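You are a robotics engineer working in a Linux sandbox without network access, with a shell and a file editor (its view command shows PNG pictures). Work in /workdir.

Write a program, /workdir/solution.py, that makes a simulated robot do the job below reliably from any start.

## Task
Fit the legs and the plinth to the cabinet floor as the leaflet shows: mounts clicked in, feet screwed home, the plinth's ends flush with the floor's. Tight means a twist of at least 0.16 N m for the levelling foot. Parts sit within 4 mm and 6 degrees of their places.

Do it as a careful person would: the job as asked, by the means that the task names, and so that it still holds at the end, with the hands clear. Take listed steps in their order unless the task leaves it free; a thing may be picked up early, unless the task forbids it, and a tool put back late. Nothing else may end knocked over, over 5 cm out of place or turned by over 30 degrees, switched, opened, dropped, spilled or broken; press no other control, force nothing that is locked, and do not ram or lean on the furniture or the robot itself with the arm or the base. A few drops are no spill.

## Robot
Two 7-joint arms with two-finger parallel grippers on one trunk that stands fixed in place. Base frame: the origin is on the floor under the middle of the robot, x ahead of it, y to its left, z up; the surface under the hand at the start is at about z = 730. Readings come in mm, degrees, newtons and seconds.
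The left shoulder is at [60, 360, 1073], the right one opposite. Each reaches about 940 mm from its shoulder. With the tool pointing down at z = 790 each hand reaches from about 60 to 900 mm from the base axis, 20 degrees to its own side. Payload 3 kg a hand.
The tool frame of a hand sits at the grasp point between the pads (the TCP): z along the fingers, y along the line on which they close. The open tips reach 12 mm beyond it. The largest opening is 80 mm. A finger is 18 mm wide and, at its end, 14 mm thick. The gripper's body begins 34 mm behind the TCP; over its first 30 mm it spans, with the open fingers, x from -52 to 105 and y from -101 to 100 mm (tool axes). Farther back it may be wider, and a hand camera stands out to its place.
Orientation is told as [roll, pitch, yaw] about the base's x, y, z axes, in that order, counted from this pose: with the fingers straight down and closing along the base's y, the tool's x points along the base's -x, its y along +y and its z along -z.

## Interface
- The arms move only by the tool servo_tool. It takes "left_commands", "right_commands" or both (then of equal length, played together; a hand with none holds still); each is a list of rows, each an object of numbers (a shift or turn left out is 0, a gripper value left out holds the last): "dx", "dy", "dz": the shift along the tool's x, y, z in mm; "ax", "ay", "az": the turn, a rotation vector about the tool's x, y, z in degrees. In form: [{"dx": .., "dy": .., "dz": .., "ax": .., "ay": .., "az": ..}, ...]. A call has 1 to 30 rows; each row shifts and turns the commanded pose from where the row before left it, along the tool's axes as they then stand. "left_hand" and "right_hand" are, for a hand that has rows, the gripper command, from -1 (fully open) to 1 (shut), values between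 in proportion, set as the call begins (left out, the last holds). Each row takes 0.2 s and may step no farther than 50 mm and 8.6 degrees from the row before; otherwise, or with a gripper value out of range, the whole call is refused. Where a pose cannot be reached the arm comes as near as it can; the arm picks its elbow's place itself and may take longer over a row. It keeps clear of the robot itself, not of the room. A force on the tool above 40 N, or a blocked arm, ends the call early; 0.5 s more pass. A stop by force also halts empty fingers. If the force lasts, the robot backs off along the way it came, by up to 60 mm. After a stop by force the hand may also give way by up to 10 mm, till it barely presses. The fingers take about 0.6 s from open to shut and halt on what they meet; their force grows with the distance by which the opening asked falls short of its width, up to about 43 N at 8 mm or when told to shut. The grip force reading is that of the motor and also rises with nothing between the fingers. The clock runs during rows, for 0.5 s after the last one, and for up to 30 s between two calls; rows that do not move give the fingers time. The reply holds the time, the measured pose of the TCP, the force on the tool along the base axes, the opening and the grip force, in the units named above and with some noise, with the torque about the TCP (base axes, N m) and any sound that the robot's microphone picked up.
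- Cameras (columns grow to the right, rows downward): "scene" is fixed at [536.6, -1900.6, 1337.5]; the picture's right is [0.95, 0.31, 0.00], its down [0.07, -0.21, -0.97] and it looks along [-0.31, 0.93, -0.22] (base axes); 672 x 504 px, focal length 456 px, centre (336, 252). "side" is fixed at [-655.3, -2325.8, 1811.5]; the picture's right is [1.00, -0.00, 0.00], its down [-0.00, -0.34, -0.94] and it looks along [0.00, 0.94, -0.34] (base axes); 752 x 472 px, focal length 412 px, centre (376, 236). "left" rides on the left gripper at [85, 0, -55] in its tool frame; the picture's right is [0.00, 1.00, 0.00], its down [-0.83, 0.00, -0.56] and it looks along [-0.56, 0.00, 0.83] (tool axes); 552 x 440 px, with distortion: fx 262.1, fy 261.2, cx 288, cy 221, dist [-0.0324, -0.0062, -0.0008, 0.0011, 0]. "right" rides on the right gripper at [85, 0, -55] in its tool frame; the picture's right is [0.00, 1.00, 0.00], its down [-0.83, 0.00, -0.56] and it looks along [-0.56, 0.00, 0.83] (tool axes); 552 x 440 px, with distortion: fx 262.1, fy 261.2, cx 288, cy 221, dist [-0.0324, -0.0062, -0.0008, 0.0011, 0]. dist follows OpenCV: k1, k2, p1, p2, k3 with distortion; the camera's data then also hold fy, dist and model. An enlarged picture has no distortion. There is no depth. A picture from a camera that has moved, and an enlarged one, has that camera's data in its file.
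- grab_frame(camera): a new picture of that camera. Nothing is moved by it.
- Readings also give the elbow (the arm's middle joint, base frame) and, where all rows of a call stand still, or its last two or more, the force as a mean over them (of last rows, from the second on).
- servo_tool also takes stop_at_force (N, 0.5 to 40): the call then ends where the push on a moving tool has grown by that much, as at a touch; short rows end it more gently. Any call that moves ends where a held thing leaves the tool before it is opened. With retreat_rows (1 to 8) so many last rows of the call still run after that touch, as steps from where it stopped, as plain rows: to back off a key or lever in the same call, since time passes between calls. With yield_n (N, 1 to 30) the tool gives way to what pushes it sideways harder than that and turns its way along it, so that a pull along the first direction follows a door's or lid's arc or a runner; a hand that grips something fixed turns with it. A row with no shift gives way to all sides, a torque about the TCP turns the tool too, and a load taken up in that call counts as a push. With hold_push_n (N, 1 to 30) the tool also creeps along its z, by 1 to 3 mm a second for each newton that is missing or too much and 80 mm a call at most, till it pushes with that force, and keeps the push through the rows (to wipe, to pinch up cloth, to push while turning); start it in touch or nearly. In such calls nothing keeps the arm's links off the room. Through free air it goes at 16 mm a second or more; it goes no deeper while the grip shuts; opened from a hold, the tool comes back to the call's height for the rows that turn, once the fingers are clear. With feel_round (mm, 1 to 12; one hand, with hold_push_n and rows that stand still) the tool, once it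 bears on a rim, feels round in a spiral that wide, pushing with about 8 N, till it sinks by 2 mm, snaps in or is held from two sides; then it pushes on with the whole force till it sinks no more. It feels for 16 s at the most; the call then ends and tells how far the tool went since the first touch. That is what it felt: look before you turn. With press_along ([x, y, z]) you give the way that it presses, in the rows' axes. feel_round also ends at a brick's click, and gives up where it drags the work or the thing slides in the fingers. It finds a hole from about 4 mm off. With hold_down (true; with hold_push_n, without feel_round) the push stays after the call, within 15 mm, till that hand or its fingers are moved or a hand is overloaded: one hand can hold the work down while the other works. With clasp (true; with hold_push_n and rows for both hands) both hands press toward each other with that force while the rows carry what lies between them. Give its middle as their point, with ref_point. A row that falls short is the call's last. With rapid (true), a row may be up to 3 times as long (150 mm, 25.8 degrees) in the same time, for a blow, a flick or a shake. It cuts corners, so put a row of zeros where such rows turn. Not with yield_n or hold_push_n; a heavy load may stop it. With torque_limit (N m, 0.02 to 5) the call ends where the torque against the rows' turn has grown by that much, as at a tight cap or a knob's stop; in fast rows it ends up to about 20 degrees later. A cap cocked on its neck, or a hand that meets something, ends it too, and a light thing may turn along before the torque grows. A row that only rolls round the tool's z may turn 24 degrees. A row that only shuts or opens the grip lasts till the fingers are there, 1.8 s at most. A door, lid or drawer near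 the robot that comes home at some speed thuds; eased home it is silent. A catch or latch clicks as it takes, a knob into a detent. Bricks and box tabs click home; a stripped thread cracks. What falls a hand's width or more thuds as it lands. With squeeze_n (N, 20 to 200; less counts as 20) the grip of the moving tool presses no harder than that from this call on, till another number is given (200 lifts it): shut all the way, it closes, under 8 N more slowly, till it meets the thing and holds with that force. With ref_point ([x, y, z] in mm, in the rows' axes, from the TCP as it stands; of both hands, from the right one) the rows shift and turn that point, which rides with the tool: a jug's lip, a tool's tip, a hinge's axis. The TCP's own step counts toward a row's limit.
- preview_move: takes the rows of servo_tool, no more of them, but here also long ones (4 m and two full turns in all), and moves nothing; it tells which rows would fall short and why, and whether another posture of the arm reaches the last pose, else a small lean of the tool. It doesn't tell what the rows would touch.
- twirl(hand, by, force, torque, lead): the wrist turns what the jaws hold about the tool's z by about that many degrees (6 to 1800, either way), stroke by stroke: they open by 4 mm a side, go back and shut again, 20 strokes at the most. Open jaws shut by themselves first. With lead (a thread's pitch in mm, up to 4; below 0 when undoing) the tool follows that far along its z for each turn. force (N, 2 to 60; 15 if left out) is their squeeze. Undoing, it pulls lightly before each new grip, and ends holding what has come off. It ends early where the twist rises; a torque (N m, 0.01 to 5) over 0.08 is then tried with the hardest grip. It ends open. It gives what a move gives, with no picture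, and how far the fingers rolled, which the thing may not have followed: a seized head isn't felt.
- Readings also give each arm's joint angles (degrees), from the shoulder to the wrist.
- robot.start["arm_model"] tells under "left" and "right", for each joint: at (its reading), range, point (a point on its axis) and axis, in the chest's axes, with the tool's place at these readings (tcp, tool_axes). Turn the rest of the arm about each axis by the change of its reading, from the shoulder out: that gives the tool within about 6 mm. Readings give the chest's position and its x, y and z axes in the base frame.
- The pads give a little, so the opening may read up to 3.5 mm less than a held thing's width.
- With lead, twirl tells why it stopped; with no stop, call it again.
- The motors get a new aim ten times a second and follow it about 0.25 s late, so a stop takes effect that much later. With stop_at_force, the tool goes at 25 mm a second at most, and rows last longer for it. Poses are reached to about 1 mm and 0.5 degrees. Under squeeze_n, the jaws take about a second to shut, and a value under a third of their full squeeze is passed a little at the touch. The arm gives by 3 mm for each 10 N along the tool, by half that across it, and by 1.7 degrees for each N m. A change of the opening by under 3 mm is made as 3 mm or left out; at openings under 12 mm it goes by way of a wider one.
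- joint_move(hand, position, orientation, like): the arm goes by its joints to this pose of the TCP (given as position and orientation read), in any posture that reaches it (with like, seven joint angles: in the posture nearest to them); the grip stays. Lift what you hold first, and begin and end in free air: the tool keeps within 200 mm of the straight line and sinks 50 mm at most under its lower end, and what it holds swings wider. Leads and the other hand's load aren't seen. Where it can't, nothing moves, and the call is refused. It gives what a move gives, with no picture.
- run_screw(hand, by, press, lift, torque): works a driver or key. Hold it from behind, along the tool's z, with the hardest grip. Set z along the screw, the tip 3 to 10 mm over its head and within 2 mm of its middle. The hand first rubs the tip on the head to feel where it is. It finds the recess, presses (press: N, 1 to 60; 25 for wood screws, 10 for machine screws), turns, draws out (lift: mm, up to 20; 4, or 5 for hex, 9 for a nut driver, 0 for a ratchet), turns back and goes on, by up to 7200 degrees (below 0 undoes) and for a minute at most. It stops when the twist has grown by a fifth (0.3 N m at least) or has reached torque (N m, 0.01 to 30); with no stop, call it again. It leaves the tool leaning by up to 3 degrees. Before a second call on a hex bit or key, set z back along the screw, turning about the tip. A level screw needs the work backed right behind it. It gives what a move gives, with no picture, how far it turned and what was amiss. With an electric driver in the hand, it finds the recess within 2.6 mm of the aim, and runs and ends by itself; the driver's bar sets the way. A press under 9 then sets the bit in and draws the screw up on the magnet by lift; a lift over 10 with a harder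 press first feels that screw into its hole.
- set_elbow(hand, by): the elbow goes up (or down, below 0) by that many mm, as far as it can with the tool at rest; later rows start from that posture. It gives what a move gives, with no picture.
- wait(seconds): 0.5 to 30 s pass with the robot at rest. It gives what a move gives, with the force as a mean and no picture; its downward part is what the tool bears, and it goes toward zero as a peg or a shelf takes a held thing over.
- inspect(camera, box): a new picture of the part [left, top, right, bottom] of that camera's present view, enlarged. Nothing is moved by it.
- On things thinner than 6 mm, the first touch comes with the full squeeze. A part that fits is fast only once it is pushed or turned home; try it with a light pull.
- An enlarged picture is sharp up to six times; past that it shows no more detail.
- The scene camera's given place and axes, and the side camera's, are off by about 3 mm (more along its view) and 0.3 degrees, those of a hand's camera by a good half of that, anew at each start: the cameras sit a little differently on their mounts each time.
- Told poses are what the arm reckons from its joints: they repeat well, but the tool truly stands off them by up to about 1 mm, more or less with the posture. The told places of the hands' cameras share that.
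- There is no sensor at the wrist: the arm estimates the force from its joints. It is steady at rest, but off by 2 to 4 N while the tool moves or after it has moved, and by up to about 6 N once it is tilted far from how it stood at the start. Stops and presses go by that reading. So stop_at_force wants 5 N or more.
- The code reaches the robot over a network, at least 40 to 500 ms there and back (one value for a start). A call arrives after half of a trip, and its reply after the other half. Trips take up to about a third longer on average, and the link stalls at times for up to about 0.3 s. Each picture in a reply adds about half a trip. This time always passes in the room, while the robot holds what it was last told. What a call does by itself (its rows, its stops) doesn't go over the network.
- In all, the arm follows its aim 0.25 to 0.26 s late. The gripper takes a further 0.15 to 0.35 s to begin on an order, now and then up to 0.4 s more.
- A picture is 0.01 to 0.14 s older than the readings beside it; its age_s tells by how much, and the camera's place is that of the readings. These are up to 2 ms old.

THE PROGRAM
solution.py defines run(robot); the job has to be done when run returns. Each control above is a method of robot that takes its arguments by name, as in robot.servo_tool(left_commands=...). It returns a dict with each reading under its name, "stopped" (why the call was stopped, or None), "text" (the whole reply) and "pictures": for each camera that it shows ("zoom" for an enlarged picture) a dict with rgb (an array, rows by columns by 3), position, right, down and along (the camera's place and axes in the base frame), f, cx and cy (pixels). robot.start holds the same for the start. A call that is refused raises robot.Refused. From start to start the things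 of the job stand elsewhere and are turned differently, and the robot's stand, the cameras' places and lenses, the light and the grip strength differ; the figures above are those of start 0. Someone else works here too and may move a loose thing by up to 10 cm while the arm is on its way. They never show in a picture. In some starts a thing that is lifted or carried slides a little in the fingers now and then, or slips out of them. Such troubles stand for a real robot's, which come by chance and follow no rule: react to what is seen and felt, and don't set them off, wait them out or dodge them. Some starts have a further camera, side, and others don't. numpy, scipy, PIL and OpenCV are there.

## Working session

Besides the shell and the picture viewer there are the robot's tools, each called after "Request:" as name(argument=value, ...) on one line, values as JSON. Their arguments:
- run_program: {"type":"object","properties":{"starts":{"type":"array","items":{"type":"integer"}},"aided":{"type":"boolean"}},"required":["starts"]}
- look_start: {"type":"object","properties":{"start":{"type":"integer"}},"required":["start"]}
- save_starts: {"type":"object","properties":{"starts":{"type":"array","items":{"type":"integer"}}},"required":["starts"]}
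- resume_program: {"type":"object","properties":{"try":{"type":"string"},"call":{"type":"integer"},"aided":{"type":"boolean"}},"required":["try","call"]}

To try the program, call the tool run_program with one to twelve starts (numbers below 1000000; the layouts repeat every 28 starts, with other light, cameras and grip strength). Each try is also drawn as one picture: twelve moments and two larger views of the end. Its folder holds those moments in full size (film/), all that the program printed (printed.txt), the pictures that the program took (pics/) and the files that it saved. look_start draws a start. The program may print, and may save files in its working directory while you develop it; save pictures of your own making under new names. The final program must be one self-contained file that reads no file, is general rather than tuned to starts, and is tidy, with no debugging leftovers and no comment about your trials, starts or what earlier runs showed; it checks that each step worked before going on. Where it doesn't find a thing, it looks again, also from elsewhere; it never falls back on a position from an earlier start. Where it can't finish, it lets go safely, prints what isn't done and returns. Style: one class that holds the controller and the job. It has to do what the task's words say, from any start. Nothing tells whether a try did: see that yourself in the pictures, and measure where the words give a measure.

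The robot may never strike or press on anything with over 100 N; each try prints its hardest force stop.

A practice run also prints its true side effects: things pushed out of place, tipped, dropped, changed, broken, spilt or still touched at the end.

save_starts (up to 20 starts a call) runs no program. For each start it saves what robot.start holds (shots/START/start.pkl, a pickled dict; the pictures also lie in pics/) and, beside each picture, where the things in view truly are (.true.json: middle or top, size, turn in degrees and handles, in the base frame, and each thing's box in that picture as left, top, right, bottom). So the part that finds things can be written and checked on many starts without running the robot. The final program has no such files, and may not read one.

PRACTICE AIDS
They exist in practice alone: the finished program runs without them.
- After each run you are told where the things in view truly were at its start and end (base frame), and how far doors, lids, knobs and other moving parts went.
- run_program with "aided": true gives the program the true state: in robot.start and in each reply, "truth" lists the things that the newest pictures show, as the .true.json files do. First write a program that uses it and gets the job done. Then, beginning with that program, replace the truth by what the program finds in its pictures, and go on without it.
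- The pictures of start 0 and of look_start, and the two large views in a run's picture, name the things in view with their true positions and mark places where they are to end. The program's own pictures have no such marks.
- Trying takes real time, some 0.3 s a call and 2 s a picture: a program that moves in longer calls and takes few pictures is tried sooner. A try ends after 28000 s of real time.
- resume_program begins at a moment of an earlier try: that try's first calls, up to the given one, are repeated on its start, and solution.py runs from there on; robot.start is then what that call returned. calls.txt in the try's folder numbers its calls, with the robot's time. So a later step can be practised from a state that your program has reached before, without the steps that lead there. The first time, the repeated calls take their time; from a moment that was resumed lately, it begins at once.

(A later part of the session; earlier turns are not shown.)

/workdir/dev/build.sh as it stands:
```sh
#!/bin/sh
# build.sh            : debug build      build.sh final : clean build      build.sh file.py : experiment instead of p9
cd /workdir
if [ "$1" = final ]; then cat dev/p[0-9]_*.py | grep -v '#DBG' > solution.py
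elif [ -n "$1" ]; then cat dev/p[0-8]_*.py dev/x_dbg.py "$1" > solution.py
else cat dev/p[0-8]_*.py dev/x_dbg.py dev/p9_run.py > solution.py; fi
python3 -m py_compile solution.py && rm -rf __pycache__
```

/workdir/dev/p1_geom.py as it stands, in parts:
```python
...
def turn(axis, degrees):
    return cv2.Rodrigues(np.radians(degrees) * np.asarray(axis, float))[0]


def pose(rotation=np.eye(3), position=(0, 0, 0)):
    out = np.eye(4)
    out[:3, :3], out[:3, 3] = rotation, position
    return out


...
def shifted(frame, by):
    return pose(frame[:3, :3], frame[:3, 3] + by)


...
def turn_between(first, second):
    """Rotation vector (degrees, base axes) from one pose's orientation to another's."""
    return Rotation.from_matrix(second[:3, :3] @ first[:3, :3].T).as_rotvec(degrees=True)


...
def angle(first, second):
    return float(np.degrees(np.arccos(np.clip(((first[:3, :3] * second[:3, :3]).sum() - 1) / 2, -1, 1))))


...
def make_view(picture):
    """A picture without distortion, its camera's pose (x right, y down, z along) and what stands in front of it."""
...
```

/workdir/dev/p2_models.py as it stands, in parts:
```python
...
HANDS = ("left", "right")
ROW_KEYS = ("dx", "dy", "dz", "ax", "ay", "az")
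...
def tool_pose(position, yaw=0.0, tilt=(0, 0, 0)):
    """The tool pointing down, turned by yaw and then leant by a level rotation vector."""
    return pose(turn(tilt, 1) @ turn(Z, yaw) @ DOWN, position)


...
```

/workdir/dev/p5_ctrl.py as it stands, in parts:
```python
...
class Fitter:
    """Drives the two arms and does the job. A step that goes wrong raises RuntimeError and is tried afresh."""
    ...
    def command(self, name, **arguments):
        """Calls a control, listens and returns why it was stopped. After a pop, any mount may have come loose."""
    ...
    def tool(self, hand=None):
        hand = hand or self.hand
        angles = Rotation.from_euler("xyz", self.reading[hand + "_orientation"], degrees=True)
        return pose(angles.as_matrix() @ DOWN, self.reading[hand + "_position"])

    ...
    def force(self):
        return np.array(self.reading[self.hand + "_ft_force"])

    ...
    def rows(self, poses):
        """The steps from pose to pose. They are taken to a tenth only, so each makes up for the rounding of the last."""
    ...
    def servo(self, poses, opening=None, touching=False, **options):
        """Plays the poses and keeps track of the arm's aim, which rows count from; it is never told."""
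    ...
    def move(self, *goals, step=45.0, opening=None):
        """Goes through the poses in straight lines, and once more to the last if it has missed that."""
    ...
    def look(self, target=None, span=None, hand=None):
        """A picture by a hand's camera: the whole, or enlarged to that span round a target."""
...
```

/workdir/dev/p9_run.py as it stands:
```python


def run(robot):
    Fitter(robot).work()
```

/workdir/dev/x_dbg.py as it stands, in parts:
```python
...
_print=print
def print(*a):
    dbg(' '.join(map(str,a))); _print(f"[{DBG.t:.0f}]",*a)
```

Request:
resume_program(try="018_start0", call=162, aided=true)

```text
start 0: the program crashed; ended at 413 s after 91 calls; force stops 0; side effects: lg clip2 is still touched; picture: runs/023_start0/film.png
truly, at the start (base frame, mm): cabinet leg middle [787.0, -51.0, 769.0], turned -41.0 degrees; cabinet leg middle [831.0, 137.0, 769.0], turned 18.0 degrees; cabinet leg middle [634.0, -33.0, 769.0], turned 106.0 degrees; cabinet leg middle [891.0, -49.0, 769.0], turned -10.0 degrees; plinth clip middle [471.0, 469.0, 747.0], turned -102.0 degrees; plinth clip middle [392.0, 269.0, 747.0], turned 45.0 degrees; plinth board middle [727.0, 181.0, 778.0], turned -90.0 degrees; leg mount middle [576.0, 581.0, 747.0], turned -27.0 degrees; levelling foot middle [876.0, -164.0, 744.0], turned 160.0 degrees; leg mount middle [403.0, 183.0, 747.0], turned 175.0 degrees; levelling foot middle [357.0, -242.0, 744.0], turned 48.0 degrees; leg mount middle [399.0, 384.0, 747.0], turned -74.0 degrees; levelling foot middle [528.0, -266.0, 744.0], turned -128.0 degrees; leg mount middle [688.0, 608.0, 747.0], turned 121.0 degrees; levelling foot middle [419.0, -105.0, 744.0], turned 150.0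 degrees; leg board middle [611.0, -125.0, 740.0], turned -90.0 degrees
truly, at the end (base frame, mm): cabinet leg middle [787.0, -51.0, 769.0], turned -41.0 degrees; cabinet leg middle [831.0, 137.0, 769.0], turned 18.0 degrees; cabinet leg middle [634.0, -33.0, 769.0], turned 106.0 degrees; cabinet leg middle [891.0, -49.0, 769.0], turned -10.0 degrees; plinth clip middle [533.0, 41.0, 783.0], turned -90.0 degrees; plinth clip middle [561.0, 263.0, 834.0], turned -90.0 degrees; plinth board middle [727.0, 181.0, 778.0], turned -90.0 degrees; leg mount middle [545.0, 266.0, 778.0], turned -90.0 degrees; levelling foot middle [876.0, -164.0, 744.0], turned 160.0 degrees; leg mount middle [547.0, 42.0, 769.0], turned 90.0 degrees; levelling foot middle [357.0, -242.0, 744.0], turned 48.0 degrees; leg mount middle [640.0, 266.0, 775.0], turned 91.0 degrees; levelling foot middle [528.0, -266.0, 744.0], turned -128.0 degrees; leg mount middle [642.0, 42.0, 765.0], turned 90.0 degrees; levelling foot middle [419.0, -105.0, 744.0], turned 150.0 degrees; cabinet floor middle [585.0, 155.0, 757.0], turned -90.0 degrees
[  333s]   hover miss [-0.27  0.64 -0.02] [0.13 0.18 0.01]
[  335s]   hover miss [ 0.03  0.24 -0.12] [0.13 0.18 0.01]
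[  336s]   hover miss [-0.07 -0.06 -0.12] [ 0.23 -0.32  0.01]
[  338s]   hover miss [ 0.33  0.14 -0.32] [-0.37  0.08  0.01]
[  341s] bear [-0.53  0.5  16.82] [ 0.7 -0.8 10.7]
[  343s] in [-0.26  0.18  0.22] (rim 21.0) [-8.   4.1 31.3]
[  346s] pressed [-0.26  0.18  0.12] [-7.9  3.9 31.1] 
[  356s]   f010 fitted clip 0.83 d[0.4, 0.1, 0.0] r[0.0, -0.1, -0.2]
[  356s] pick clip [393.0, 269.0, 747.0] lean 0 right yaw 132 tilt 7 z 745.3 cost 3.9 real 74
[  367s]   f011 examine clip 0.92 d[-1.4, 0.4, -0.4] r[0.1, 0.1, 2.8]
[  382s]   f012 held clip 0.90 d[-0.9, -0.5, -0.5] r[0.2, 0.3, 0.4]
[  382s]   f013 seat mount 0.84 d[2.6, -0.8, -1.4] r[-0.0, 0.2, -0.1]
[  385s]   hover miss [-0.16 -0.02 -0.17] [ 0.36 -0.18  0.54]
[  386s]   hover miss [0.44 0.68 0.33] [-0.23  0.13  0.06]
[  387s]   hover miss [ 0.04 -0.82 -0.17] [-0.23  0.13  0.06]
[  389s]   hover miss [-0.16 -0.02 -0.27] [ 0.37 -0.18  0.04]
[  392s]   f014 side clip 0.79 d[-1.7, 2.8, 1.6] r[0.0, -0.2, 0.2]
[  392s]   f015 seat mount 0.94 d[-0.1, -1.5, 0.3] r[-0.0, -0.0, -0.1]
[  392s] correction [-1.21 -0.    0.  ] gap 4.64
[  393s]   hover miss [-0.07 -0.22 -0.44] [-0.03  0.03 -0.21]
[  395s]   hover miss [-0.17 -0.02 -0.44] [-0.03  0.03 -0.21]
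[  396s]   hover miss [-0.07 -0.02 -0.54] [-0.03  0.03  0.29]
[  398s]   hover miss [-0.07  0.18 -0.54] [-0.03  0.03 -0.21]
[  401s] bear [-0.57 -0.77 20.24] [ 2.9  2.6 11.5]
[  403s] in [-0.21  0.44 19.73] (rim 21.0) [-4.1 -6.8 28.7]
[  412s]   f016 held clip 0.91 d[0.2, 0.4, 0.7] r[0.0, -0.2, 0.0]
[  412s]   f017 seat mount 0.42 d[5.8, -0.0, 1.9] r[-0.2, -0.0, 0.5]

Traceback (most recent call last):
  File "solution.py", line 1483, in run
    f.advance()
    ~~~~~~~~~^^
  File "solution.py", line 1412, in advance
    self.fit_part(kind)
    ~~~~~~~~~~~~~^^^^^^
  File "solution.py", line 1367, in fit_part
    home = self.insert(seat, carefully=kind == "clip" or attempt > 0)
  File "solution.py", line 1256, in insert
    home, ray = self.sight(seat)
                ~~~~~~~~~~^^^^^^
  File "solution.py", line 1210, in sight
    raise RuntimeError(f"the seat for a {held.kind} wasn't seen")
RuntimeError: the seat for a clip wasn't seen
```

```bash
cd /workdir; cut -c1-150 runs/023_start0/log.txt | head -40; awk '$1>394 && $1<408' runs/023_start0/moves.txt | cut -c1-170; grep -n "bear\|SPREAD" dev/p5_ctrl.py | head
```

```text
[    0s] pick clip [472.0, 468.0, 748.0] lean 0 left yaw -12 tilt 0 z 745.8 cost 2.4 real 0
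[  275s]   f001 examine clip 0.93 d[-1.4, 1.1, -0.6] r[-0.0, -0.1, -0.2]
[  289s]   f002 held clip 0.84 d[0.1, -0.5, -0.3] r[-0.4, 0.1, 0.2]
[  289s]   f003 seat mount 0.90 d[1.3, -2.1, -0.7] r[-0.0, -0.1, -0.1]
[  292s]   hover miss [-0.44 -0.14  0.34] [-0.14 -0.29  0.06]
[  294s]   hover miss [ 0.66 -0.04  0.14] [-0.33  0.22 -0.04]
[  295s]   hover miss [ 0.26 -0.04  0.04] [ 0.36 -0.09  0.06]
[  296s]   hover miss [-0.54 -0.24 -0.06] [-0.33  0.32  0.06]
[  300s]   f004 side clip 0.85 d[1.0, 0.7, 0.9] r[0.1, 0.1, -0.3]
[  300s]   f005 seat mount 0.93 d[1.2, 2.2, 0.4] r[0.0, 0.0, -0.1]
[  300s] correction [-1.72  0.05  0.  ] gap 4.24
[  302s]   hover miss [ 0.24  0.12 -0.14] [-0.14 -0.19  0.06]
[  303s]   hover miss [-0.06 -0.18  0.06] [ 0.36  0.01 -0.44]
[  305s]   hover miss [-0.26  0.12 -0.64] [-0.14 -0.19  0.06]
[  306s]   hover miss [ 0.34  0.32 -0.54] [-0.33  0.32  0.06]
[  309s] bear [-0.45 -0.04 20.54] [-2.9  1.7 16. ]
[  312s] in [-0.42 -0.14 20.34] (rim 21.0) [-8.   4.2 29.7]
[  320s]   f006 held clip 0.84 d[-0.4, -0.4, 0.3] r[0.1, -0.2, -0.0]
[  320s]   f007 seat mount 0.90 d[0.4, -1.9, -0.4] r[-0.0, -0.1, -0.1]
[  324s]   hover miss [-0.37  0.42 -0.31] [-0.07 -0.12 -0.09]
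[  325s]   hover miss [ 0.03 -0.68 -0.31] [-0.07 -0.12 -0.09]
[  326s]   hover miss [ 0.73  0.62 -0.21] [-0.27  0.28  0.41]
[  328s]   hover miss [-0.17 -0.98 -0.61] [ 0.23 -0.32  0.01]
[  332s]   f008 side clip 0.84 d[1.1, 0.2, -0.1] r[-0.0, 0.2, -0.3]
[  332s]   f009 seat mount 0.93 d[0.5, 2.6, 0.6] r[0.0, -0.0, -0.2]
[  332s] correction [-0.99  0.02  0.  ] gap 3.92
[  333s]   hover miss [-0.27  0.64 -0.02] [0.13 0.18 0.01]
[  335s]   hover miss [ 0.03  0.24 -0.12] [0.13 0.18 0.01]
[  336s]   hover miss [-0.07 -0.06 -0.12] [ 0.23 -0.32  0.01]
[  338s]   hover miss [ 0.33  0.14 -0.32] [-0.37  0.08  0.01]
[  341s] bear [-0.53  0.5  16.82] [ 0.7 -0.8 10.7]
[  343s] in [-0.26  0.18  0.22] (rim 21.0) [-8.   4.1 31.3]
[  346s] pressed [-0.26  0.18  0.12] [-7.9  3.9 31.1] 
[  356s]   f010 fitted clip 0.83 d[0.4, 0.1, 0.0] r[0.0, -0.1, -0.2]
[  356s] pick clip [393.0, 269.0, 747.0] lean 0 right yaw 132 tilt 7 z 745.3 cost 3.9 real 74
[  367s]   f011 examine clip 0.92 d[-1.4, 0.4, -0.4] r[0.1, 0.1, 2.8]
[  382s]   f012 held clip 0.90 d[-0.9, -0.5, -0.5] r[0.2, 0.3, 0.4]
[  382s]   f013 seat mount 0.84 d[2.6, -0.8, -1.4] r[-0.0, 0.2, -0.1]
[  385s]   hover miss [-0.16 -0.02 -0.17] [ 0.36 -0.18  0.54]
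[  386s]   hover miss [0.44 0.68 0.33] [-0.23  0.13  0.06]
  394.8   servo_tool right [547.0, 262.2, 800.3] F[0.3, 0.3, 1.2] gap 36.6   [-0.2, -7.8, -0.2] []
  396.3   servo_tool right [546.9, 262.2, 800.4] F[0.7, 0.5, 1.8] gap 36.6   [-0.2, -7.8, -0.7] []
  397.7   servo_tool right [546.9, 262.0, 800.4] F[1.7, 1.0, 0.8] gap 36.6   [-0.2, -7.8, -0.2] []
  401.1   servo_tool right [546.2, 261.3, 794.1] F[2.9, 2.6, 11.5] gap 36.6   [0.2, -8.0, -0.2] []
  403.3   servo_tool right [546.4, 262.4, 793.6] F[-4.1, -6.8, 28.7] gap 36.6   [0.6, -8.6, -0.4] ['hold_push_n', 'press_along']
  404.5   servo_tool right [546.5, 262.5, 793.7] F[-1.9, -5.5, 12.0] gap 36.6   [0.4, -8.6, -0.3] []
  406.1   servo_tool right [546.7, 260.9, 805.4] F[2.3, -2.1, -4.3] gap 36.6   [-0.2, -7.8, -0.3] []
  407.1   servo_tool right [545.9, 264.3, 813.4] F[0.3, 1.0, -1.4] gap 36.6   [-0.1, -7.9, -0.2] []
12:STIFFNESS = 2.4  # N for each mm that the arm's aim lies under a tool that bears on something
13:SPREAD = 0.11  # mm that the tool gives away from the shoulder for each N that it presses down with
128:    def bear_down(self, force, gap=0.0):
132:        loaded = shifted(touch, min(force, 22) * (SPREAD * inward - Z / STIFFNESS))
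577:        for slope, bearing, away in product((10, 17, 25), range(0, 360, 15), (320, 390)):
578:            tool, toward = viewpoint(target, away, slope, bearing), turn(Z, bearing) @ X
626:            self.bear_down(push, 5)
627:            dbg(f"bear {np.round((self.tool() @ self.held.grip - home)[:3, 3], 2)} {self.force()}")  #DBG
653:            self.bear_down(push)
```

```bash
cd /workdir && cat > /tmp/t2.py <<'E'
import re,numpy as np,glob
from scipy.spatial.transform import Rotation
for run in ['018_start20','018_start0','021_start0','023_start0']:
  for hand in ('left','right'):
    P=[];O=[]
    for l in open(f'/workdir/runs/{run}/moves.txt'):
        if f'servo_tool {hand}' not in l or 'hold_push' in l or 'stopped' in l: continue
        a=re.findall(r'\[([-\d., ]+)\]',l)
        P.append(eval(a[0])); O.append(eval(a[2]))
    P=np.array(P);O=np.array(O)
    if len(P)<10: continue
    c=lambda v,p:np.exp(2j*np.pi*v/p).mean(0)
    print(run,hand,len(P),'pos',abs(c(P,1)).round(2),(np.angle(c(P,1))/2/np.pi).round(2),'ori',abs(c(O,.5)).round(2),(np.angle(c(O,.5))/4/np.pi).round(2))
E
python3 /tmp/t2.py; awk '$1>289 && $1<343' runs/023_start0/moves.txt | grep left | cut -c1-120
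```

```text
018_start20 left 92 pos [0.06 0.06 0.03] [-0.44 -0.09 -0.3 ] ori [0.14 0.16 0.19] [ 0.03  0.12 -0.08]
018_start20 right 156 pos [0.12 0.09 0.03] [0.12 0.25 0.06] ori [0.18 0.17 0.11] [ 0.07 -0.1  -0.21]
018_start0 left 274 pos [0.07 0.06 0.05] [-0.12  0.19  0.41] ori [0.12 0.05 0.24] [ 0.06  0.03 -0.  ]
018_start0 right 177 pos [0.09 0.07 0.08] [-0.24  0.45  0.02] ori [0.23 0.13 0.27] [-0.02 -0.01  0.  ]
021_start0 left 33 pos [0.28 0.24 0.32] [-0.15 -0.   -0.32] ori [0.15 0.06 0.04] [-0.02  0.03 -0.25]
021_start0 right 62 pos [0.11 0.18 0.15] [-0.01 -0.23 -0.05] ori [0.06 0.1  0.22] [-0.06 -0.03 -0.16]
023_start0 left 39 pos [0.34 0.09 0.18] [ 0.19  0.25 -0.34] ori [0.09 0.15 0.51] [ 0.08 -0.2  -0.23]
023_start0 right 25 pos [0.35 0.41 0.07] [-0.02  0.17  0.21] ori [0.45 0.18 0.35] [-0.15  0.21  0.19]
  290.7   servo_tool left [546.4, 37.0, 809.1] F[-0.9, -0.5, -1.3] gap 36.6   [0.5, 0.2, -0.3] []
  292.1   servo_tool left [547.0, 37.4, 799.3] F[-0.5, 0.1, -0.1] gap 36.6   [0.5, 0.2, -0.3] []
  293.5   servo_tool left [545.9, 37.3, 799.5] F[-1.8, -0.1, 0.1] gap 36.6   [0.7, -0.3, -0.2] []
  294.9   servo_tool left [546.3, 37.3, 799.6] F[-1.3, -0.4, 0.4] gap 36.6   [0.0, 0.0, -0.3] []
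  296.3   servo_tool left [547.1, 37.5, 799.7] F[-1.7, -1.5, -0.8] gap 36.6   [0.7, -0.4, -0.3] []
  301.8   servo_tool left [544.6, 37.2, 800.9] F[-1.2, -0.7, 0.0] gap 36.6   [0.5, 0.1, -0.3] []
  303.1   servo_tool left [544.9, 37.5, 800.7] F[-1.7, -0.4, -0.5] gap 36.6   [0.0, -0.1, 0.2] []
  304.6   servo_tool left [545.1, 37.2, 801.4] F[-1.2, 0.3, -1.4] gap 36.6   [0.5, 0.1, -0.3] []
  306.0   servo_tool left [544.5, 37.0, 801.3] F[-1.6, 0.3, -0.5] gap 36.6   [0.7, -0.4, -0.3] []
  309.4   servo_tool left [544.2, 37.3, 795.3] F[-2.9, 1.7, 16.0] gap 36.6   [0.3, -0.8, -0.3] []
  311.6   servo_tool left [544.1, 37.2, 795.1] F[-8.0, 4.2, 29.7] gap 36.6   [0.3, -1.3, -0.2] ['hold_push_n', 'press_al
  312.8   servo_tool left [544.3, 37.5, 795.3] F[-4.6, 1.8, 5.1] gap 36.6   [0.3, -0.7, -0.2] []
  314.4   servo_tool left [544.2, 37.2, 814.0] F[-0.9, -1.5, -1.1] gap 36.6   [0.5, -0.2, -0.2] []
  320.4   servo_tool left [575.2, 39.7, 829.0] F[-0.5, -0.4, -1.7] gap 36.6   [0.5, -0.2, -0.2] []
  322.1   servo_tool left [546.0, 37.7, 808.7] F[-0.7, -1.2, -1.1] gap 36.6   [-0.1, 0.1, -0.1] []
  323.5   servo_tool left [546.4, 37.5, 799.9] F[-1.2, 0.8, -0.3] gap 36.6   [0.3, 0.2, -0.1] []
  324.9   servo_tool left [546.0, 38.6, 799.9] F[-2.3, 0.3, -0.5] gap 36.6   [0.3, 0.2, -0.1] []
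  326.4   servo_tool left [545.3, 37.3, 799.8] F[-0.3, 0.3, 0.1] gap 36.6   [0.5, -0.2, -0.6] []
  327.8   servo_tool left [546.2, 38.9, 800.2] F[-1.2, -2.3, 1.8] gap 36.6   [0.0, 0.4, -0.2] []
  333.4   servo_tool left [545.3, 37.3, 800.6] F[-1.2, 0.2, 0.0] gap 36.6   [0.1, -0.1, -0.2] []
  334.8   servo_tool left [545.0, 37.7, 800.7] F[-0.4, 0.5, -1.4] gap 36.6   [0.1, -0.1, -0.2] []
  336.2   servo_tool left [545.1, 38.0, 800.7] F[-0.7, -1.7, -1.0] gap 36.6   [0.0, 0.4, -0.2] []
  337.6   servo_tool left [544.7, 37.8, 800.9] F[-1.4, 0.0, -1.2] gap 36.6   [0.6, 0.0, -0.2] []
  341.0   servo_tool left [544.4, 38.4, 791.4] F[0.7, -0.8, 10.7] gap 36.6   [0.4, -0.3, -0.2] []
```

```bash
cd /workdir && cat > /tmp/t2.py <<'E'
import re,numpy as np,glob
from scipy.spatial.transform import Rotation
def load(run,hand):
    P=[];O=[]
    for l in open(f'/workdir/runs/{run}/moves.txt'):
        if f'servo_tool {hand}' not in l or 'hold_push' in l or 'stopped' in l: continue
        a=re.findall(r'\[([-\d., ]+)\]',l)
        if np.linalg.norm(eval(a[1]))>4: continue
        P.append(eval(a[0])); O.append(eval(a[2]))
    return np.array(P),np.array(O)
def scan(P,k0,k1,dk,tag):
    P=np.unique(P.round(1),axis=0); P=P-P.mean(0)
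    kx,ky=np.meshgrid(np.arange(-k1,k1,dk),np.arange(0,k1,dk)); k=np.c_[kx.ravel(),ky.ravel()]; r=np.hypot(*k.T); k=k[(r>k0)&(r<k1)]
    c=np.concatenate([abs(np.exp(2j*np.pi*q@P.T).mean(1)) for q in np.array_split(k,50)])
    out=[]
    for _ in range(4):
        i=c.argmax(); out.append(f"p{1/np.hypot(*k[i]):.3f}@{np.degrees(np.arctan2(k[i,1],k[i,0])):.1f}:{c[i]:.2f}"); c[np.hypot(*(k-k[i]).T)<0.25]=0
    print(tag,len(P),out)
for hand,ctr in(('left',(546,38)),('right',(546,262))):
  for runs in(['018_start0'],['021_start0'],['023_start0'],['018_start0','021_start0','023_start0'],['022_start0']):
    L=[load(r,hand) for r in runs]; L=[l for l in L if len(l[0])]
    if not L: continue
    P=np.vstack([l[0] for l in L]);O=np.vstack([l[1] for l in L])
    m=np.hypot(*(P[:,:2]-ctr).T)<8
    if m.sum()<8: continue
    scan(P[m,:2],0.6,1.5,0.02,f'{hand} {runs} pos'); 
    O=O[m]; O=O[np.abs(O-np.median(O,0)).max(1)<2]; scan(O[:,:2],1.4,3,0.04,'     ori')
E
python3 /tmp/t2.py
```

```text
left ['018_start0'] pos 19 ['p0.897@69.0:0.46', 'p0.734@67.6:0.39', 'p1.027@80.5:0.37', 'p0.673@175.4:0.34']
     ori 8 ['p0.714@178.4:0.64', 'p0.714@0.0:0.64', 'p0.711@165.2:0.61', 'p0.700@11.3:0.59']
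left ['021_start0'] pos 15 ['p0.934@147.2:0.48', 'p1.215@154.1:0.46', 'p1.491@169.7:0.40', 'p0.783@140.1:0.39']
     ori 10 ['p0.707@151.3:0.50', 'p0.700@162.1:0.47', 'p0.705@139.6:0.46', 'p0.710@173.5:0.41']
left ['023_start0'] pos 21 ['p1.666@91.9:0.47', 'p1.000@11.5:0.45', 'p1.473@135.0:0.43', 'p1.111@180.0:0.38']
     ori 14 ['p0.368@63.8:0.69', 'p0.337@62.7:0.67', 'p0.405@65.1:0.67', 'p0.362@58.6:0.62']
left ['018_start0', '021_start0', '023_start0'] pos 54 ['p1.644@136.3:0.37', 'p1.235@122.9:0.25', 'p1.666@91.9:0.24', 'p1.109@3.8:0.24']
     ori 27 ['p0.335@62.1:0.37', 'p0.365@61.2:0.35', 'p0.339@57.2:0.31', 'p0.711@165.2:0.31']
left ['022_start0'] pos 46 ['p1.306@19.9:0.54', 'p1.082@51.1:0.51', 'p1.640@139.0:0.49', 'p1.663@3.8:0.47']
     ori 2 ['p0.714@90.0:1.00', 'p0.595@90.0:1.00', 'p0.510@90.0:1.00', 'p0.446@90.0:1.00']
right ['021_start0'] pos 44 ['p0.671@157.9:0.41', 'p1.663@86.2:0.37', 'p1.666@60.0:0.37', 'p0.735@19.8:0.33']
     ori 32 ['p0.384@177.4:0.30', 'p0.422@175.2:0.30', 'p0.714@36.9:0.29', 'p0.352@179.2:0.29']
right ['023_start0'] pos 9 ['p1.177@26.6:0.79', 'p0.670@7.7:0.77', 'p0.792@130.5:0.76', 'p1.055@135.9:0.76']
     ori 4 ['p0.707@61.3:0.99', 'p0.594@61.6:0.98', 'p0.513@61.9:0.98', 'p0.451@62.0:0.97']
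right ['018_start0', '021_start0', '023_start0'] pos 53 ['p1.638@58.4:0.35', 'p0.683@158.3:0.31', 'p0.766@25.4:0.28', 'p1.663@86.2:0.27']
     ori 36 ['p0.423@176.1:0.30', 'p0.469@173.5:0.29', 'p0.384@178.2:0.29', 'p0.710@6.5:0.28']
```

```bash
cd /workdir && cat > dev/e10.py <<'E'


def run(robot):
    f = Fitter(robot); f.hand = 'left'
    G = tool_pose([549, 38, 900], 0)
    f.move(shifted(G, [0, 0, 60])); f.move(G)
    rng = np.random.default_rng(0)
    def raw(*poses, **o):
        at = f.aim['left']; rows = f.rows([at, *poses]); f.command('servo_tool', **rows, **o)
        for r in rows['left_commands']:
            v = [r[k] for k in ROW_KEYS]; at = at @ pose(turn(v[3:], 1), v[:3])
        f.aim['left'] = at
        return np.r_[(f.tool() - at)[:3, 3], turn_between(at, f.tool())]
    def off(T, d, r=(0, 0, 0)): return pose(turn(r, 1) @ T[:3, :3], T[:3, 3] + d)
    def test(tag, way, rot=0, n=10, **o):
        L = []
        for _ in range(n):
            T = off(G, rng.uniform(-1, 1, 3), rot * rng.uniform(-1, 1, 3))
            L.append(raw(*[off(T, *w) for w in way], T, **o))
        L = np.array(L); _print(tag, 'mean', L.mean(0).round(2), 'sd', L.std(0).round(2))
        open('raw.txt', 'a').write(tag + '\n' + str(L.round(2)) + '\n')
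    test('none', [])
    test('A', [(4 * Z,), (2 * Z,)])
    test('B', [(6 * Z,)])
    test('B2', [(6 * Z,), (6 * Z,)])
    test('C', [([3, 3, 3],), ([3, 3, 3],)])
    test('C8', [([8, 8, 8],), ([8, 8, 8],)])
    test('Crot', [([8, 8, 8],), ([8, 8, 8],)], 0.5)
    test('D', [([8, 8, 8], [2, 2, 2]), ([8, 8, 8], [2, 2, 2])], 0.5)
    test('D0', [([0, 0, 8], [2, 2, 2]), ([0, 0, 8], [2, 2, 2])], 0.5)
    test('D+down', [([8, 8, 14], [2, 2, 2]), ([8, 8, 14], [2, 2, 2]), (6 * Z,), (6 * Z,), (4 * Z,), (2 * Z,)], 0.5)
E
dev/build.sh dev/e10.py
```

```text
(no output)
```

Request:
run_program(starts=[0], aided=true)

```text
start 0: the program ran to its end; ended at 128 s after 102 calls; force stops 0; side effects: none; picture: runs/024_start0/film.png
truly, at the start (base frame, mm): cabinet leg middle [787.0, -51.0, 769.0], turned -41.0 degrees; cabinet leg middle [831.0, 137.0, 769.0], turned 18.0 degrees; cabinet leg middle [634.0, -33.0, 769.0], turned 106.0 degrees; cabinet leg middle [891.0, -49.0, 769.0], turned -10.0 degrees; plinth clip middle [471.0, 469.0, 747.0], turned -102.0 degrees; plinth clip middle [392.0, 269.0, 747.0], turned 45.0 degrees; plinth board middle [727.0, 181.0, 778.0], turned -90.0 degrees; leg mount middle [576.0, 581.0, 747.0], turned -27.0 degrees; levelling foot middle [876.0, -164.0, 744.0], turned 160.0 degrees; leg mount middle [403.0, 183.0, 747.0], turned 175.0 degrees; levelling foot middle [357.0, -242.0, 744.0], turned 48.0 degrees; leg mount middle [399.0, 384.0, 747.0], turned -74.0 degrees; levelling foot middle [528.0, -266.0, 744.0], turned -128.0 degrees; leg mount middle [688.0, 608.0, 747.0], turned 121.0 degrees; levelling foot middle [419.0, -105.0, 744.0], turned 150.0 degrees; leg board middle [611.0, -125.0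, 740.0], turned -90.0 degrees
truly, at the end (base frame, mm): cabinet leg middle [787.0, -51.0, 769.0], turned -41.0 degrees; cabinet leg middle [831.0, 137.0, 769.0], turned 18.0 degrees; cabinet leg middle [634.0, -33.0, 769.0], turned 106.0 degrees; cabinet leg middle [891.0, -49.0, 769.0], turned -10.0 degrees; plinth clip middle [471.0, 469.0, 747.0], turned -102.0 degrees; plinth clip middle [392.0, 269.0, 747.0], turned 45.0 degrees; plinth board middle [727.0, 181.0, 778.0], turned -90.0 degrees; leg mount middle [576.0, 581.0, 747.0], turned -27.0 degrees; levelling foot middle [876.0, -164.0, 744.0], turned 160.0 degrees; leg mount middle [403.0, 183.0, 747.0], turned 175.0 degrees; levelling foot middle [357.0, -242.0, 744.0], turned 48.0 degrees; leg mount middle [399.0, 384.0, 747.0], turned -74.0 degrees; levelling foot middle [528.0, -266.0, 744.0], turned -128.0 degrees; leg mount middle [688.0, 608.0, 747.0], turned 121.0 degrees; levelling foot middle [419.0, -105.0, 744.0], turned 150.0 degrees; cabinet floor middle [586.0, 150.0, 747.0], turned -90.0 degrees
none mean [-0.21  0.51  0.89  0.    0.    0.  ] sd [0.3  0.35 0.24 0.   0.   0.  ]
A mean [-0.17  0.4   0.7   0.    0.    0.  ] sd [0.19 0.1  0.26 0.   0.   0.  ]
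B mean [-0.39  0.37  0.77  0.    0.    0.  ] sd [0.27 0.31 0.21 0.   0.   0.  ]
B2 mean [-0.35  0.27  0.73  0.    0.    0.  ] sd [0.22 0.25 0.36 0.   0.   0.  ]
C mean [-0.08  0.18  0.87  0.    0.    0.  ] sd [0.24 0.18 0.35 0.   0.   0.  ]
C8 mean [-0.29  0.46  0.77 -0.   -0.02  0.  ] sd [0.36 0.4  0.22 0.   0.04 0.  ]
Crot mean [-0.33  0.53  0.69 -0.19 -0.    0.08] sd [0.25 0.27 0.32 0.14 0.13 0.1 ]
D mean [-0.07  0.57  0.82 -0.09 -0.04 -0.03] sd [0.33 0.3  0.28 0.1  0.13 0.16]
D0 mean [-0.28  0.22  0.88 -0.17 -0.05  0.01] sd [0.29 0.21 0.25 0.11 0.14 0.13]
D+down mean [-0.17  0.36  0.71 -0.12 -0.04 -0.03] sd [0.2  0.21 0.26 0.11 0.11 0.12]
```

```bash
cd /workdir && python3 - <<'E'
import re,numpy as np
L=[re.findall(r'\[([-\d., ]+)\]',l) for l in open('runs/024_start0/moves.txt')][2:]
P=np.array([eval(a[0]) for a in L])-[549,38,900]; O=np.array([eval(a[2]) for a in L])
for k in range(10):
    print(k,' '.join('(%.1f %.1f %.1f)'%tuple(p) for p in P[10*k:10*k+10]))
    if k>5: print('    o',' '.join('(%.1f %.1f %.1f)'%tuple(p) for p in O[10*k:10*k+10]))
E
head -24 runs/024_start0/raw.txt | cut -c1-22 | paste -sd' '
```

```text
0 (-0.2 -0.5 0.2) (0.3 1.4 1.1) (0.2 -0.4 1.2) (-0.8 0.2 0.1) (-0.5 0.3 2.0) (0.6 0.6 0.4) (0.1 0.7 1.8) (-0.1 0.8 0.5) (-1.0 1.2 1.7) (-0.2 -0.2 0.2)
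1 (-0.2 -0.1 0.0) (-1.1 1.4 0.6) (-0.2 1.4 1.0) (0.7 0.4 1.5) (-0.2 0.8 1.0) (1.0 1.2 -0.4) (-1.1 1.2 1.2) (0.3 1.1 -0.2) (-0.9 1.0 0.6) (0.2 0.3 1.9)
2 (-0.9 0.0 1.7) (0.2 -0.1 -0.2) (-0.1 0.5 0.1) (0.8 -0.4 1.0) (-0.3 0.9 0.3) (-1.6 0.6 -0.2) (0.4 -0.5 1.5) (0.1 1.4 1.3) (0.2 0.3 0.3) (0.6 1.5 1.3)
3 (0.3 -0.6 0.4) (-0.5 1.4 0.8) (-0.6 -0.7 2.2) (0.8 0.4 0.3) (0.1 0.2 1.1) (-1.1 -0.1 0.3) (0.2 0.4 1.8) (-1.3 -0.5 1.2) (0.4 -0.2 0.8) (-1.4 0.9 -0.3)
4 (-0.7 1.3 1.3) (0.6 0.9 -0.5) (0.9 0.6 1.0) (0.1 0.9 2.2) (-0.6 0.3 0.8) (0.4 0.7 0.1) (1.0 0.1 2.2) (0.8 0.1 1.8) (0.1 -0.6 0.2) (-0.7 0.1 0.0)
5 (0.3 0.4 -0.1) (-0.6 0.1 1.7) (0.7 0.4 0.8) (-1.3 1.3 1.0) (0.7 0.1 0.5) (1.0 -0.2 0.4) (0.4 1.0 0.2) (0.1 1.2 1.3) (-0.8 1.9 1.6) (-1.2 -0.1 0.9)
6 (0.3 1.0 0.6) (-0.4 -0.3 1.3) (-1.1 1.5 0.5) (-0.1 0.2 0.5) (0.1 1.0 0.4) (0.7 1.4 1.2) (0.0 -0.2 0.4) (-1.1 -0.6 0.5) (-1.2 0.5 1.6) (1.1 0.9 1.4)
    o (-0.4 -0.2 -0.5) (-0.4 -0.2 0.0) (0.2 -0.5 -0.1) (-0.6 0.3 -0.1) (0.0 0.4 0.4) (0.0 0.4 -0.2) (-0.3 -0.2 0.4) (0.1 -0.1 0.4) (0.0 0.5 0.3) (0.2 -0.1 -0.2)
7 (-0.5 0.0 0.9) (0.3 1.2 -0.2) (0.4 1.1 1.3) (-0.5 1.6 1.0) (0.2 1.3 0.7) (1.0 0.9 1.6) (0.2 0.4 0.2) (-0.6 0.8 1.3) (-0.3 0.8 0.8) (-0.9 0.7 1.5)
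    o (-0.3 0.0 -0.1) (0.2 -0.2 0.2) (-0.1 -0.2 -0.2) (-0.5 0.5 0.1) (0.0 -0.1 -0.6) (-0.2 0.0 0.3) (0.3 0.6 -0.4) (0.0 -0.5 -0.6) (-0.7 0.0 -0.4) (-0.2 -0.1 0.0)
8 (-0.7 0.0 1.1) (-0.4 0.0 1.0) (-0.7 0.8 1.0) (-0.3 0.8 0.5) (-1.1 0.1 0.3) (0.1 0.3 1.5) (-0.7 0.6 0.5) (-0.9 -1.0 0.3) (0.6 0.5 2.2) (-0.7 -0.4 0.8)
    o (-0.2 0.2 0.3) (0.0 -0.4 0.0) (-0.1 0.0 0.6) (0.3 0.4 -0.4) (0.2 0.2 0.5) (-0.3 0.0 0.5) (-0.5 -0.4 0.1) (0.1 0.0 -0.3) (0.2 0.4 -0.4) (-0.2 -0.4 0.4)
9 (0.4 0.0 1.0) (-0.3 0.5 1.1) (-0.6 0.1 1.0) (0.1 0.6 1.1) (-0.9 -0.3 0.7) (-0.6 0.2 -0.4) (0.5 0.5 0.7) (-0.6 0.3 1.3) (-1.0 -0.1 1.3) (0.3 0.3 0.9)
    o (-0.1 0.1 -0.4) (0.3 -0.2 0.0) (-0.5 0.2 -0.2) (0.4 -0.4 -0.5) (-0.3 0.2 -0.7) (-0.1 -0.2 -0.3) (-0.1 0.1 0.2) (0.1 0.1 -0.2) (0.0 0.6 -0.1) (-0.4 0.4 -0.2)
none [[-0.5 -0.   1.1  0.    [ 0.1  0.9  1.   0.    [-0.5  0.5  0.7  0.    [-0.4  0.4  1.   0.    [-0.7  0.5  1.   0.    [ 0.2  0.8  1.1  0.    [ 0.1 -0.1  0.9  0.    [-0.3  1.1  0.7  0.    [-0.2  0.5  1.1  0.    [ 0.1  0.5  0.3  0.   A [[ 0.   0.5  0.8  0.    [-0.5  0.5  0.9  0.    [-0.1  0.5  1.   0.    [-0.2  0.5  1.   0.    [ 0.   0.3  0.6  0.    [ 0.1  0.3  0.6  0.    [-0.4  0.3  0.4  0.    [-0.3  0.3  0.3  0.    [ 0.   0.5  0.4  0.    [-0.3  0.3  1.   0.   B [[-0.6  0.1  0.8  0.  
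```

```bash
cd /workdir && python3 - <<'E'
s=open('dev/e10.py').read()
s=s[:s.index("    test('none'")]
s=s.replace("def off(T","def dn(h, st): return [(z * Z,) for z in np.arange(h, st / 2, -st)]\n    def off(T")
s+='''    test('1.0x6', dn(6, 1), n=12)
    test('0.5x6', dn(6, .5), n=12)
    test('0.25x5', dn(5, .25), n=12)
    test('1.0x14', dn(14, 1), n=12)
    test('2.0x14', dn(14, 2), n=12)
    test('1.0x6 rot', dn(6, 1), 0.5, n=12)
    G = tool_pose([549, 38, 900], 0, [0, -15, 0]); raw(tool_pose([549, 38, 900], 0, [0, -7, 0]), G)
    test('slant 1.0x6', dn(6, 1), n=12)
    test('slant 0.5x6', dn(6, .5), n=12)
    test('slant 1.0x14', dn(14, 1), n=12)
'''
open('dev/e10.py','w').write(s)
E
dev/build.sh dev/e10.py
```

```text
(no output)
```

Request:
run_program(starts=[0], aided=true)

```text
start 0: the program ran to its end; ended at 324 s after 111 calls; force stops 0; side effects: none; picture: runs/025_start0/film.png
truly, at the start (base frame, mm): cabinet leg middle [787.0, -51.0, 769.0], turned -41.0 degrees; cabinet leg middle [831.0, 137.0, 769.0], turned 18.0 degrees; cabinet leg middle [634.0, -33.0, 769.0], turned 106.0 degrees; cabinet leg middle [891.0, -49.0, 769.0], turned -10.0 degrees; plinth clip middle [471.0, 469.0, 747.0], turned -102.0 degrees; plinth clip middle [392.0, 269.0, 747.0], turned 45.0 degrees; plinth board middle [727.0, 181.0, 778.0], turned -90.0 degrees; leg mount middle [576.0, 581.0, 747.0], turned -27.0 degrees; levelling foot middle [876.0, -164.0, 744.0], turned 160.0 degrees; leg mount middle [403.0, 183.0, 747.0], turned 175.0 degrees; levelling foot middle [357.0, -242.0, 744.0], turned 48.0 degrees; leg mount middle [399.0, 384.0, 747.0], turned -74.0 degrees; levelling foot middle [528.0, -266.0, 744.0],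 turned -128.0 degrees; leg mount middle [688.0, 608.0, 747.0], turned 121.0 degrees; levelling foot middle [419.0, -105.0, 744.0], turned 150.0 degrees; leg board middle [611.0, -125.0, 740.0], turned -90.0 degrees
truly, at the end (base frame, mm): cabinet leg middle [787.0, -51.0, 769.0], turned -41.0 degrees; cabinet leg middle [831.0, 137.0, 769.0], turned 18.0 degrees; cabinet leg middle [634.0, -33.0, 769.0], turned 106.0 degrees; cabinet leg middle [891.0, -49.0, 769.0], turned -10.0 degrees; plinth clip middle [471.0, 469.0, 747.0], turned -102.0 degrees; plinth clip middle [392.0, 269.0, 747.0], turned 45.0 degrees; plinth board middle [727.0, 181.0, 778.0], turned -90.0 degrees; leg mount middle [576.0, 581.0, 747.0], turned -27.0 degrees; levelling foot middle [876.0, -164.0, 744.0], turned 160.0 degrees; leg mount middle [403.0, 183.0, 747.0], turned 175.0 degrees; levelling foot middle [357.0, -242.0, 744.0], turned 48.0 degrees; leg mount middle [399.0, 384.0, 747.0], turned -74.0 degrees; levelling foot middle [528.0, -266.0, 744.0], turned -128.0 degrees; leg mount middle [688.0, 608.0, 747.0], turned 121.0 degrees; levelling foot middle [419.0, -105.0, 744.0], turned 150.0 degrees; cabinet floor middle [586.0, 150.0, 747.0], turned -90.0 degrees
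1.0x6 mean [0.17 0.29 0.13 0.   0.   0.  ] sd [0.19 0.16 0.24 0.   0.   0.  ]
0.5x6 mean [0.35 0.22 0.07 0.   0.   0.  ] sd [0.21 0.22 0.26 0.   0.   0.  ]
0.25x5 mean [0.32 0.25 0.31 0.   0.   0.  ] sd [0.24 0.31 0.32 0.   0.   0.  ]
1.0x14 mean [0.48 0.13 0.19 0.   0.   0.  ] sd [0.24 0.14 0.17 0.   0.   0.  ]
2.0x14 mean [0.47 0.28 0.13 0.   0.   0.  ] sd [0.22 0.22 0.23 0.   0.   0.  ]
1.0x6 rot mean [ 0.4   0.21  0.14 -0.23  0.12  0.  ] sd [0.33 0.14 0.27 0.15 0.13 0.12]
slant 1.0x6 mean [ 0.43  0.06  0.24 -0.1   0.29  0.08] sd [0.3  0.21 0.23 0.   0.   0.  ]
slant 0.5x6 mean [ 0.35  0.27  0.12 -0.1   0.29  0.08] sd [0.25 0.22 0.29 0.   0.   0.  ]
slant 1.0x14 mean [ 0.36  0.18  0.18 -0.19  0.2   0.06] sd [0.17 0.2  0.27 0.03 0.03 0.01]
```

```bash
cd /workdir && grep -n -i "feel\|felt\|pop" runs/009_start0/printed.txt | cut -c1-700 | head; cat dev/e3.py | head -60; grep -h "floor \[" runs/018_start*/log.txt | cut -c1-130 | awk '!s[$4$5]++'
```

```text
3:feel t=110.3 [546.9, 38.0, 794.6] [0.2, 0.0, 0.6] F [-0.2, 0.2, -0.8] T [-0.09, 0.06, -0.05] gap 36.6 ['the left tool went since the first touch: [-0.9, 0.8, 0.0]', 'stopped in row 5 (left hand): it sank and bears again, or is held from two sides; the commanded pose is now the measured one']
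8:feel t=128.5 [550.1, 38.1, 794.4] [0.1, 0.1, -0.4] F [-0.6, 0.9, -2.1] T [-0.16, 0.08, -0.23] gap 36.6 ['the left tool went since the first touch: [1.0, 1.2, 0.0]', 'stopped in row 5 (left hand): it sank and bears again, or is held from two sides; the commanded pose is now the measured one']
13:feel t=152.7 [549.3, 37.4, 794.3] [0.5, 1.5, 1.1] F [4.7, 3.6, 7.1] T [-0.01, -0.33, -0.22] gap 36.6 ['the left tool went since the first touch: [-0.6, -0.9, 0.0]', 'heard: pop']
18:feel t=171.0 [551.3, 38.1, 794.2] [0.5, 3.6, -0.5] F [-2.0, 0.8, 0.0] T [-0.33, -0.1, -0.2] gap 36.6 ['the left tool went since the first touch: [5.2, 2.8, -3.2]', 'stopped in row 5 (left hand): it sank and bears again, or is held from two sides; the commanded pose is now the measured one']
23:feel t=184.2 [548.4, 38.5, 795.4] [0.3, -0.7, -0.1] F [-1.5, 0.3, 0.2] T [-0.12, -0.09, 0.0] gap 36.6 ['the left tool went since the first touch: [-1.2, -0.2, 1.1]', 'stopped in row 5 (left hand): it sank and bears again, or is held from two sides; the commanded pose is now the measured one']
def run(robot):
    robot.start.setdefault('arm_model',{h:{'point':[[60,360*SIDE[h],0]]} for h in HANDS})
    for h in HANDS: robot.start['pictures'][h]=robot.grab_frame(camera=h)['pictures'][h]
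    s=X0(robot); h='left'
    G=tool_pose([547.0,37.75,772.7],heading(-s.tool(h)[:3,0])-0.3,(-.15,-.25,0))
    tg=np.array([545,37,781.])
    V=viewpoint(tg,270,6,90)
    s.move('right',shifted(V,[0,-100,150]),shifted(V,[0,-30,50]),opening=80)
    s.move('right',V,step=10,stop_at_force=10)
    def shot(n):
        v=s.look('right',tg,60); s.keep(v,n)
    s.move(h,shifted(G,[0,0,34])); s.move(h,shifted(G,[0,0,24]),step=3); s.st(h,'above')
    shot('a0')
    v=s.look(h,[546,37,770],80); s.keep(v,'b0')
    for i in range(14):
        s.servo(h,[dict(dz=1),{},{}]); s.st(h,'down')
        if i in (3,6,9): shot(f'a{i//3}')
        if s.force(h)[2]>25: break
    shot('a4')
    for i in range(3):
        s.servo(h,[{}]*10,hold_push_n=25); s.st(h,'  push')
    shot('a5')
[   42s] floor [583.6, 152.0, 756.0] yaw -0.0 lean 0.0 plinth [726.2, 181.3, 736.8] yaw 179.5 lean 0.0
[   50s] floor [687.8, -97.9, 756.0] yaw 0.0 lean 0.0 plinth [820.2, -112.6, 735.6] yaw 1.0 lean 0.0
[   42s] floor [586.3, -48.1, 756.0] yaw 0.0 lean 0.0 plinth [719.6, -54.2, 735.8] yaw 0.7 lean 0.0
[   56s] floor [588.4, -151.4, 756.0] yaw -0.0 lean 0.0 plinth [742.3, -158.1, 737.1] yaw 3.1 lean 0.0
```

```bash
cd /workdir && grep -n " 40[0-9]\.[0-9] s" runs/023_start0/calls.txt; cat > dev/e11.py <<'E'


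def run(robot):
    f = Fitter.__new__(Fitter); f.robot = robot; f.reading = robot.start; f.sounds = ''; f.fitted = []; f.hand = 'right'
    f.wide = {h: make_view(robot.grab_frame(camera=h)['pictures'][h]) for h in HANDS}
    f.aim = {h: f.tool(h) for h in HANDS}
    T = f.tool(); n = [0]; tg = np.array([544, 263, 781.])
    def say(tag, pic=False):
        _print(tag, np.round((f.tool() - T)[:3, 3], 2), np.round(turn_between(T, f.tool()), 1), f.force(), f.reading['right_ft_torque'], f.reading.get('heard') or '')
        if pic:
            v = f.look(tg, 55, 'left'); im = (255 * (v.rgb[::-1, ::-1, ::-1] / 255.) ** 0.6).astype(np.uint8).copy()
            cv2.putText(im, tag, (5, 40), 0, 0.8, (0, 0, 255), 2); cv2.imwrite(f's{n[0]}.png', im); n[0] += 1
    say('stuck', True)
    v = f.look(tg, 80, 'right'); cv2.imwrite('own.png', (255 * (v.rgb[::-1, ::-1, ::-1] / 255.) ** 0.6).astype(np.uint8))
    A = f.aim['right']
    for d in ([0, -2, 0], [-2, -2, 0], [-2, -4, 0], [0, -4, 0], [2, -4, 0], [2, -2, 0], [2, 0, 0], [0, 2, 0], [-2, 2, 0], [-4, 0, 0], [-4, -2, 0]):
        f.servo([f.aim['right'], shifted(A, d), shifted(A, d), shifted(A, d)], touching=True); say(str(d))
        if f.tool()[2, 3] < T[2, 3] - 2: break
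    say('end', True)
E
dev/build.sh dev/e11.py
```

```text
244:244 401.1 s servo_tool
245:245 403.3 s servo_tool
246:246 404.5 s servo_tool
247:247 406.1 s servo_tool
248:248 407.1 s servo_tool
249:249 407.3 s preview_move
```

Request:
resume_program(try="023_start0", call=245, aided=true)

```text
start 0: the program ran to its end; ended at 417 s after 16 calls; force stops 1, the hardest at 48 N; side effects: sb tools power was pushed out of place; sb tools power is still touched; lg clip2 is still touched; picture: runs/026_start0/film.png
truly, at the start (base frame, mm): cabinet leg middle [787.0, -51.0, 769.0], turned -41.0 degrees; cabinet leg middle [831.0, 137.0, 769.0], turned 18.0 degrees; cabinet leg middle [634.0, -33.0, 769.0], turned 106.0 degrees; cabinet leg middle [891.0, -49.0, 769.0], turned -10.0 degrees; plinth clip middle [471.0, 469.0, 747.0], turned -102.0 degrees; plinth clip middle [392.0, 269.0, 747.0], turned 45.0 degrees; plinth board middle [727.0, 181.0, 778.0], turned -90.0 degrees; leg mount middle [576.0, 581.0, 747.0], turned -27.0 degrees; levelling foot middle [876.0, -164.0, 744.0], turned 160.0 degrees; leg mount middle [403.0, 183.0, 747.0], turned 175.0 degrees; levelling foot middle [357.0, -242.0, 744.0], turned 48.0 degrees; leg mount middle [399.0, 384.0, 747.0], turned -74.0 degrees; levelling foot middle [528.0, -266.0, 744.0], turned -128.0 degrees; leg mount middle [688.0, 608.0, 747.0], turned 121.0 degrees; levelling foot middle [419.0, -105.0, 744.0], turned 150.0 degrees; leg board middle [611.0, -125.0, 740.0], turned -90.0 degrees
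truly, at the end (base frame, mm): cabinet leg middle [787.0, -51.0, 769.0], turned -41.0 degrees; cabinet leg middle [831.0, 137.0, 769.0], turned 18.0 degrees; cabinet leg middle [634.0, -33.0, 769.0], turned 106.0 degrees; cabinet leg middle [891.0, -49.0, 769.0], turned -10.0 degrees; plinth clip middle [610.0, 425.0, 765.0], turned -123.0 degrees; plinth clip middle [532.0, 261.0, 776.0], turned -90.0 degrees; plinth board middle [727.0, 181.0, 778.0], turned -90.0 degrees; leg mount middle [545.0, 261.0, 763.0], turned -90.0 degrees; levelling foot middle [876.0, -164.0, 744.0], turned 160.0 degrees; leg mount middle [545.0, 37.0, 763.0], turned 90.0 degrees; levelling foot middle [357.0, -242.0, 744.0], turned 48.0 degrees; leg mount middle [640.0, 262.0, 763.0], turned 90.0 degrees; levelling foot middle [528.0, -266.0, 744.0], turned -128.0 degrees; leg mount middle [640.0, 38.0, 763.0], turned 90.0 degrees; levelling foot middle [419.0, -105.0, 744.0], turned 150.0 degrees; cabinet floor middle [585.0, 149.0, 747.0], turned -90.0 degrees
stuck [0. 0. 0.] [0. 0. 0.] [-2.5 -4.7 25.8] [-0.3, 0.05, 0.24] 
[0, -2, 0] [-0.1 -0.5 -0.1] [-0.   0.  -0.1] [ 3.7  5.  20.8] [-0.32, 0.25, 0.13] 
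[-2, -2, 0] [-1.  -0.6 -0.1] [-0.   0.  -0.1] [ 2.9  0.4 24.7] [-0.24, 0.25, 0.14] 
[-2, -4, 0] [-1.  -0.9 -0.2] [-0.  -0.1 -0.1] [ 3.   5.3 22.9] [-0.57, 0.37, 0.09] 
[0, -4, 0] [-1.  -0.9 -0.2] [-0.  -0.1  0. ] [ 5.   7.6 19.4] [-0.14, 0.06, 0.05] 
[2, -4, 0] [-1.  -0.7 -0.2] [-0.  -0.1  0. ] [-2.1  4.4 21.8] [0.05, 0.05, 0.17] 
[2, -2, 0] [-0.6 -0.5 -0.2] [-0.  -0.1 -0.1] [-6.2 -2.1 25.9] [-0.14, 0.1, 0.04] 
[2, 0, 0] [ 0.1 -0.1 -0.3] [-0.  -0.1 -0.1] [-7.1 -6.8 26.5] [-0.1, 0.08, 0.08] 
[0, 2, 0] [ 0.   0.3 -0.3] [-0.  -0.2 -0.1] [-3.  -8.  26.1] [-0.13, 0.16, 0.09] 
[-2, 2, 0] [ 0.1  0.7 -0.3] [-0.  -0.2 -0.1] [ 1.7 -7.6 25.7] [-0.12, 0.14, 0.13] 
[-4, 0, 0] [-1.  -0.2 -0.6] [-0.  -0.3 -0.2] [ 4.  -3.8 24.9] [-0.23, 0.16, -0.1] 
[-4, -2, 0] [-1.3 -1.1 -0.5] [ 0.1 -0.4 -0.2] [11.6  6.6 18.6] [-0.39, 0.45, 0.13] 
end [-1.3 -1.1 -0.5] [ 0.1 -0.4 -0.2] [11.6  6.6 18.6] [-0.39, 0.45, 0.13]
```

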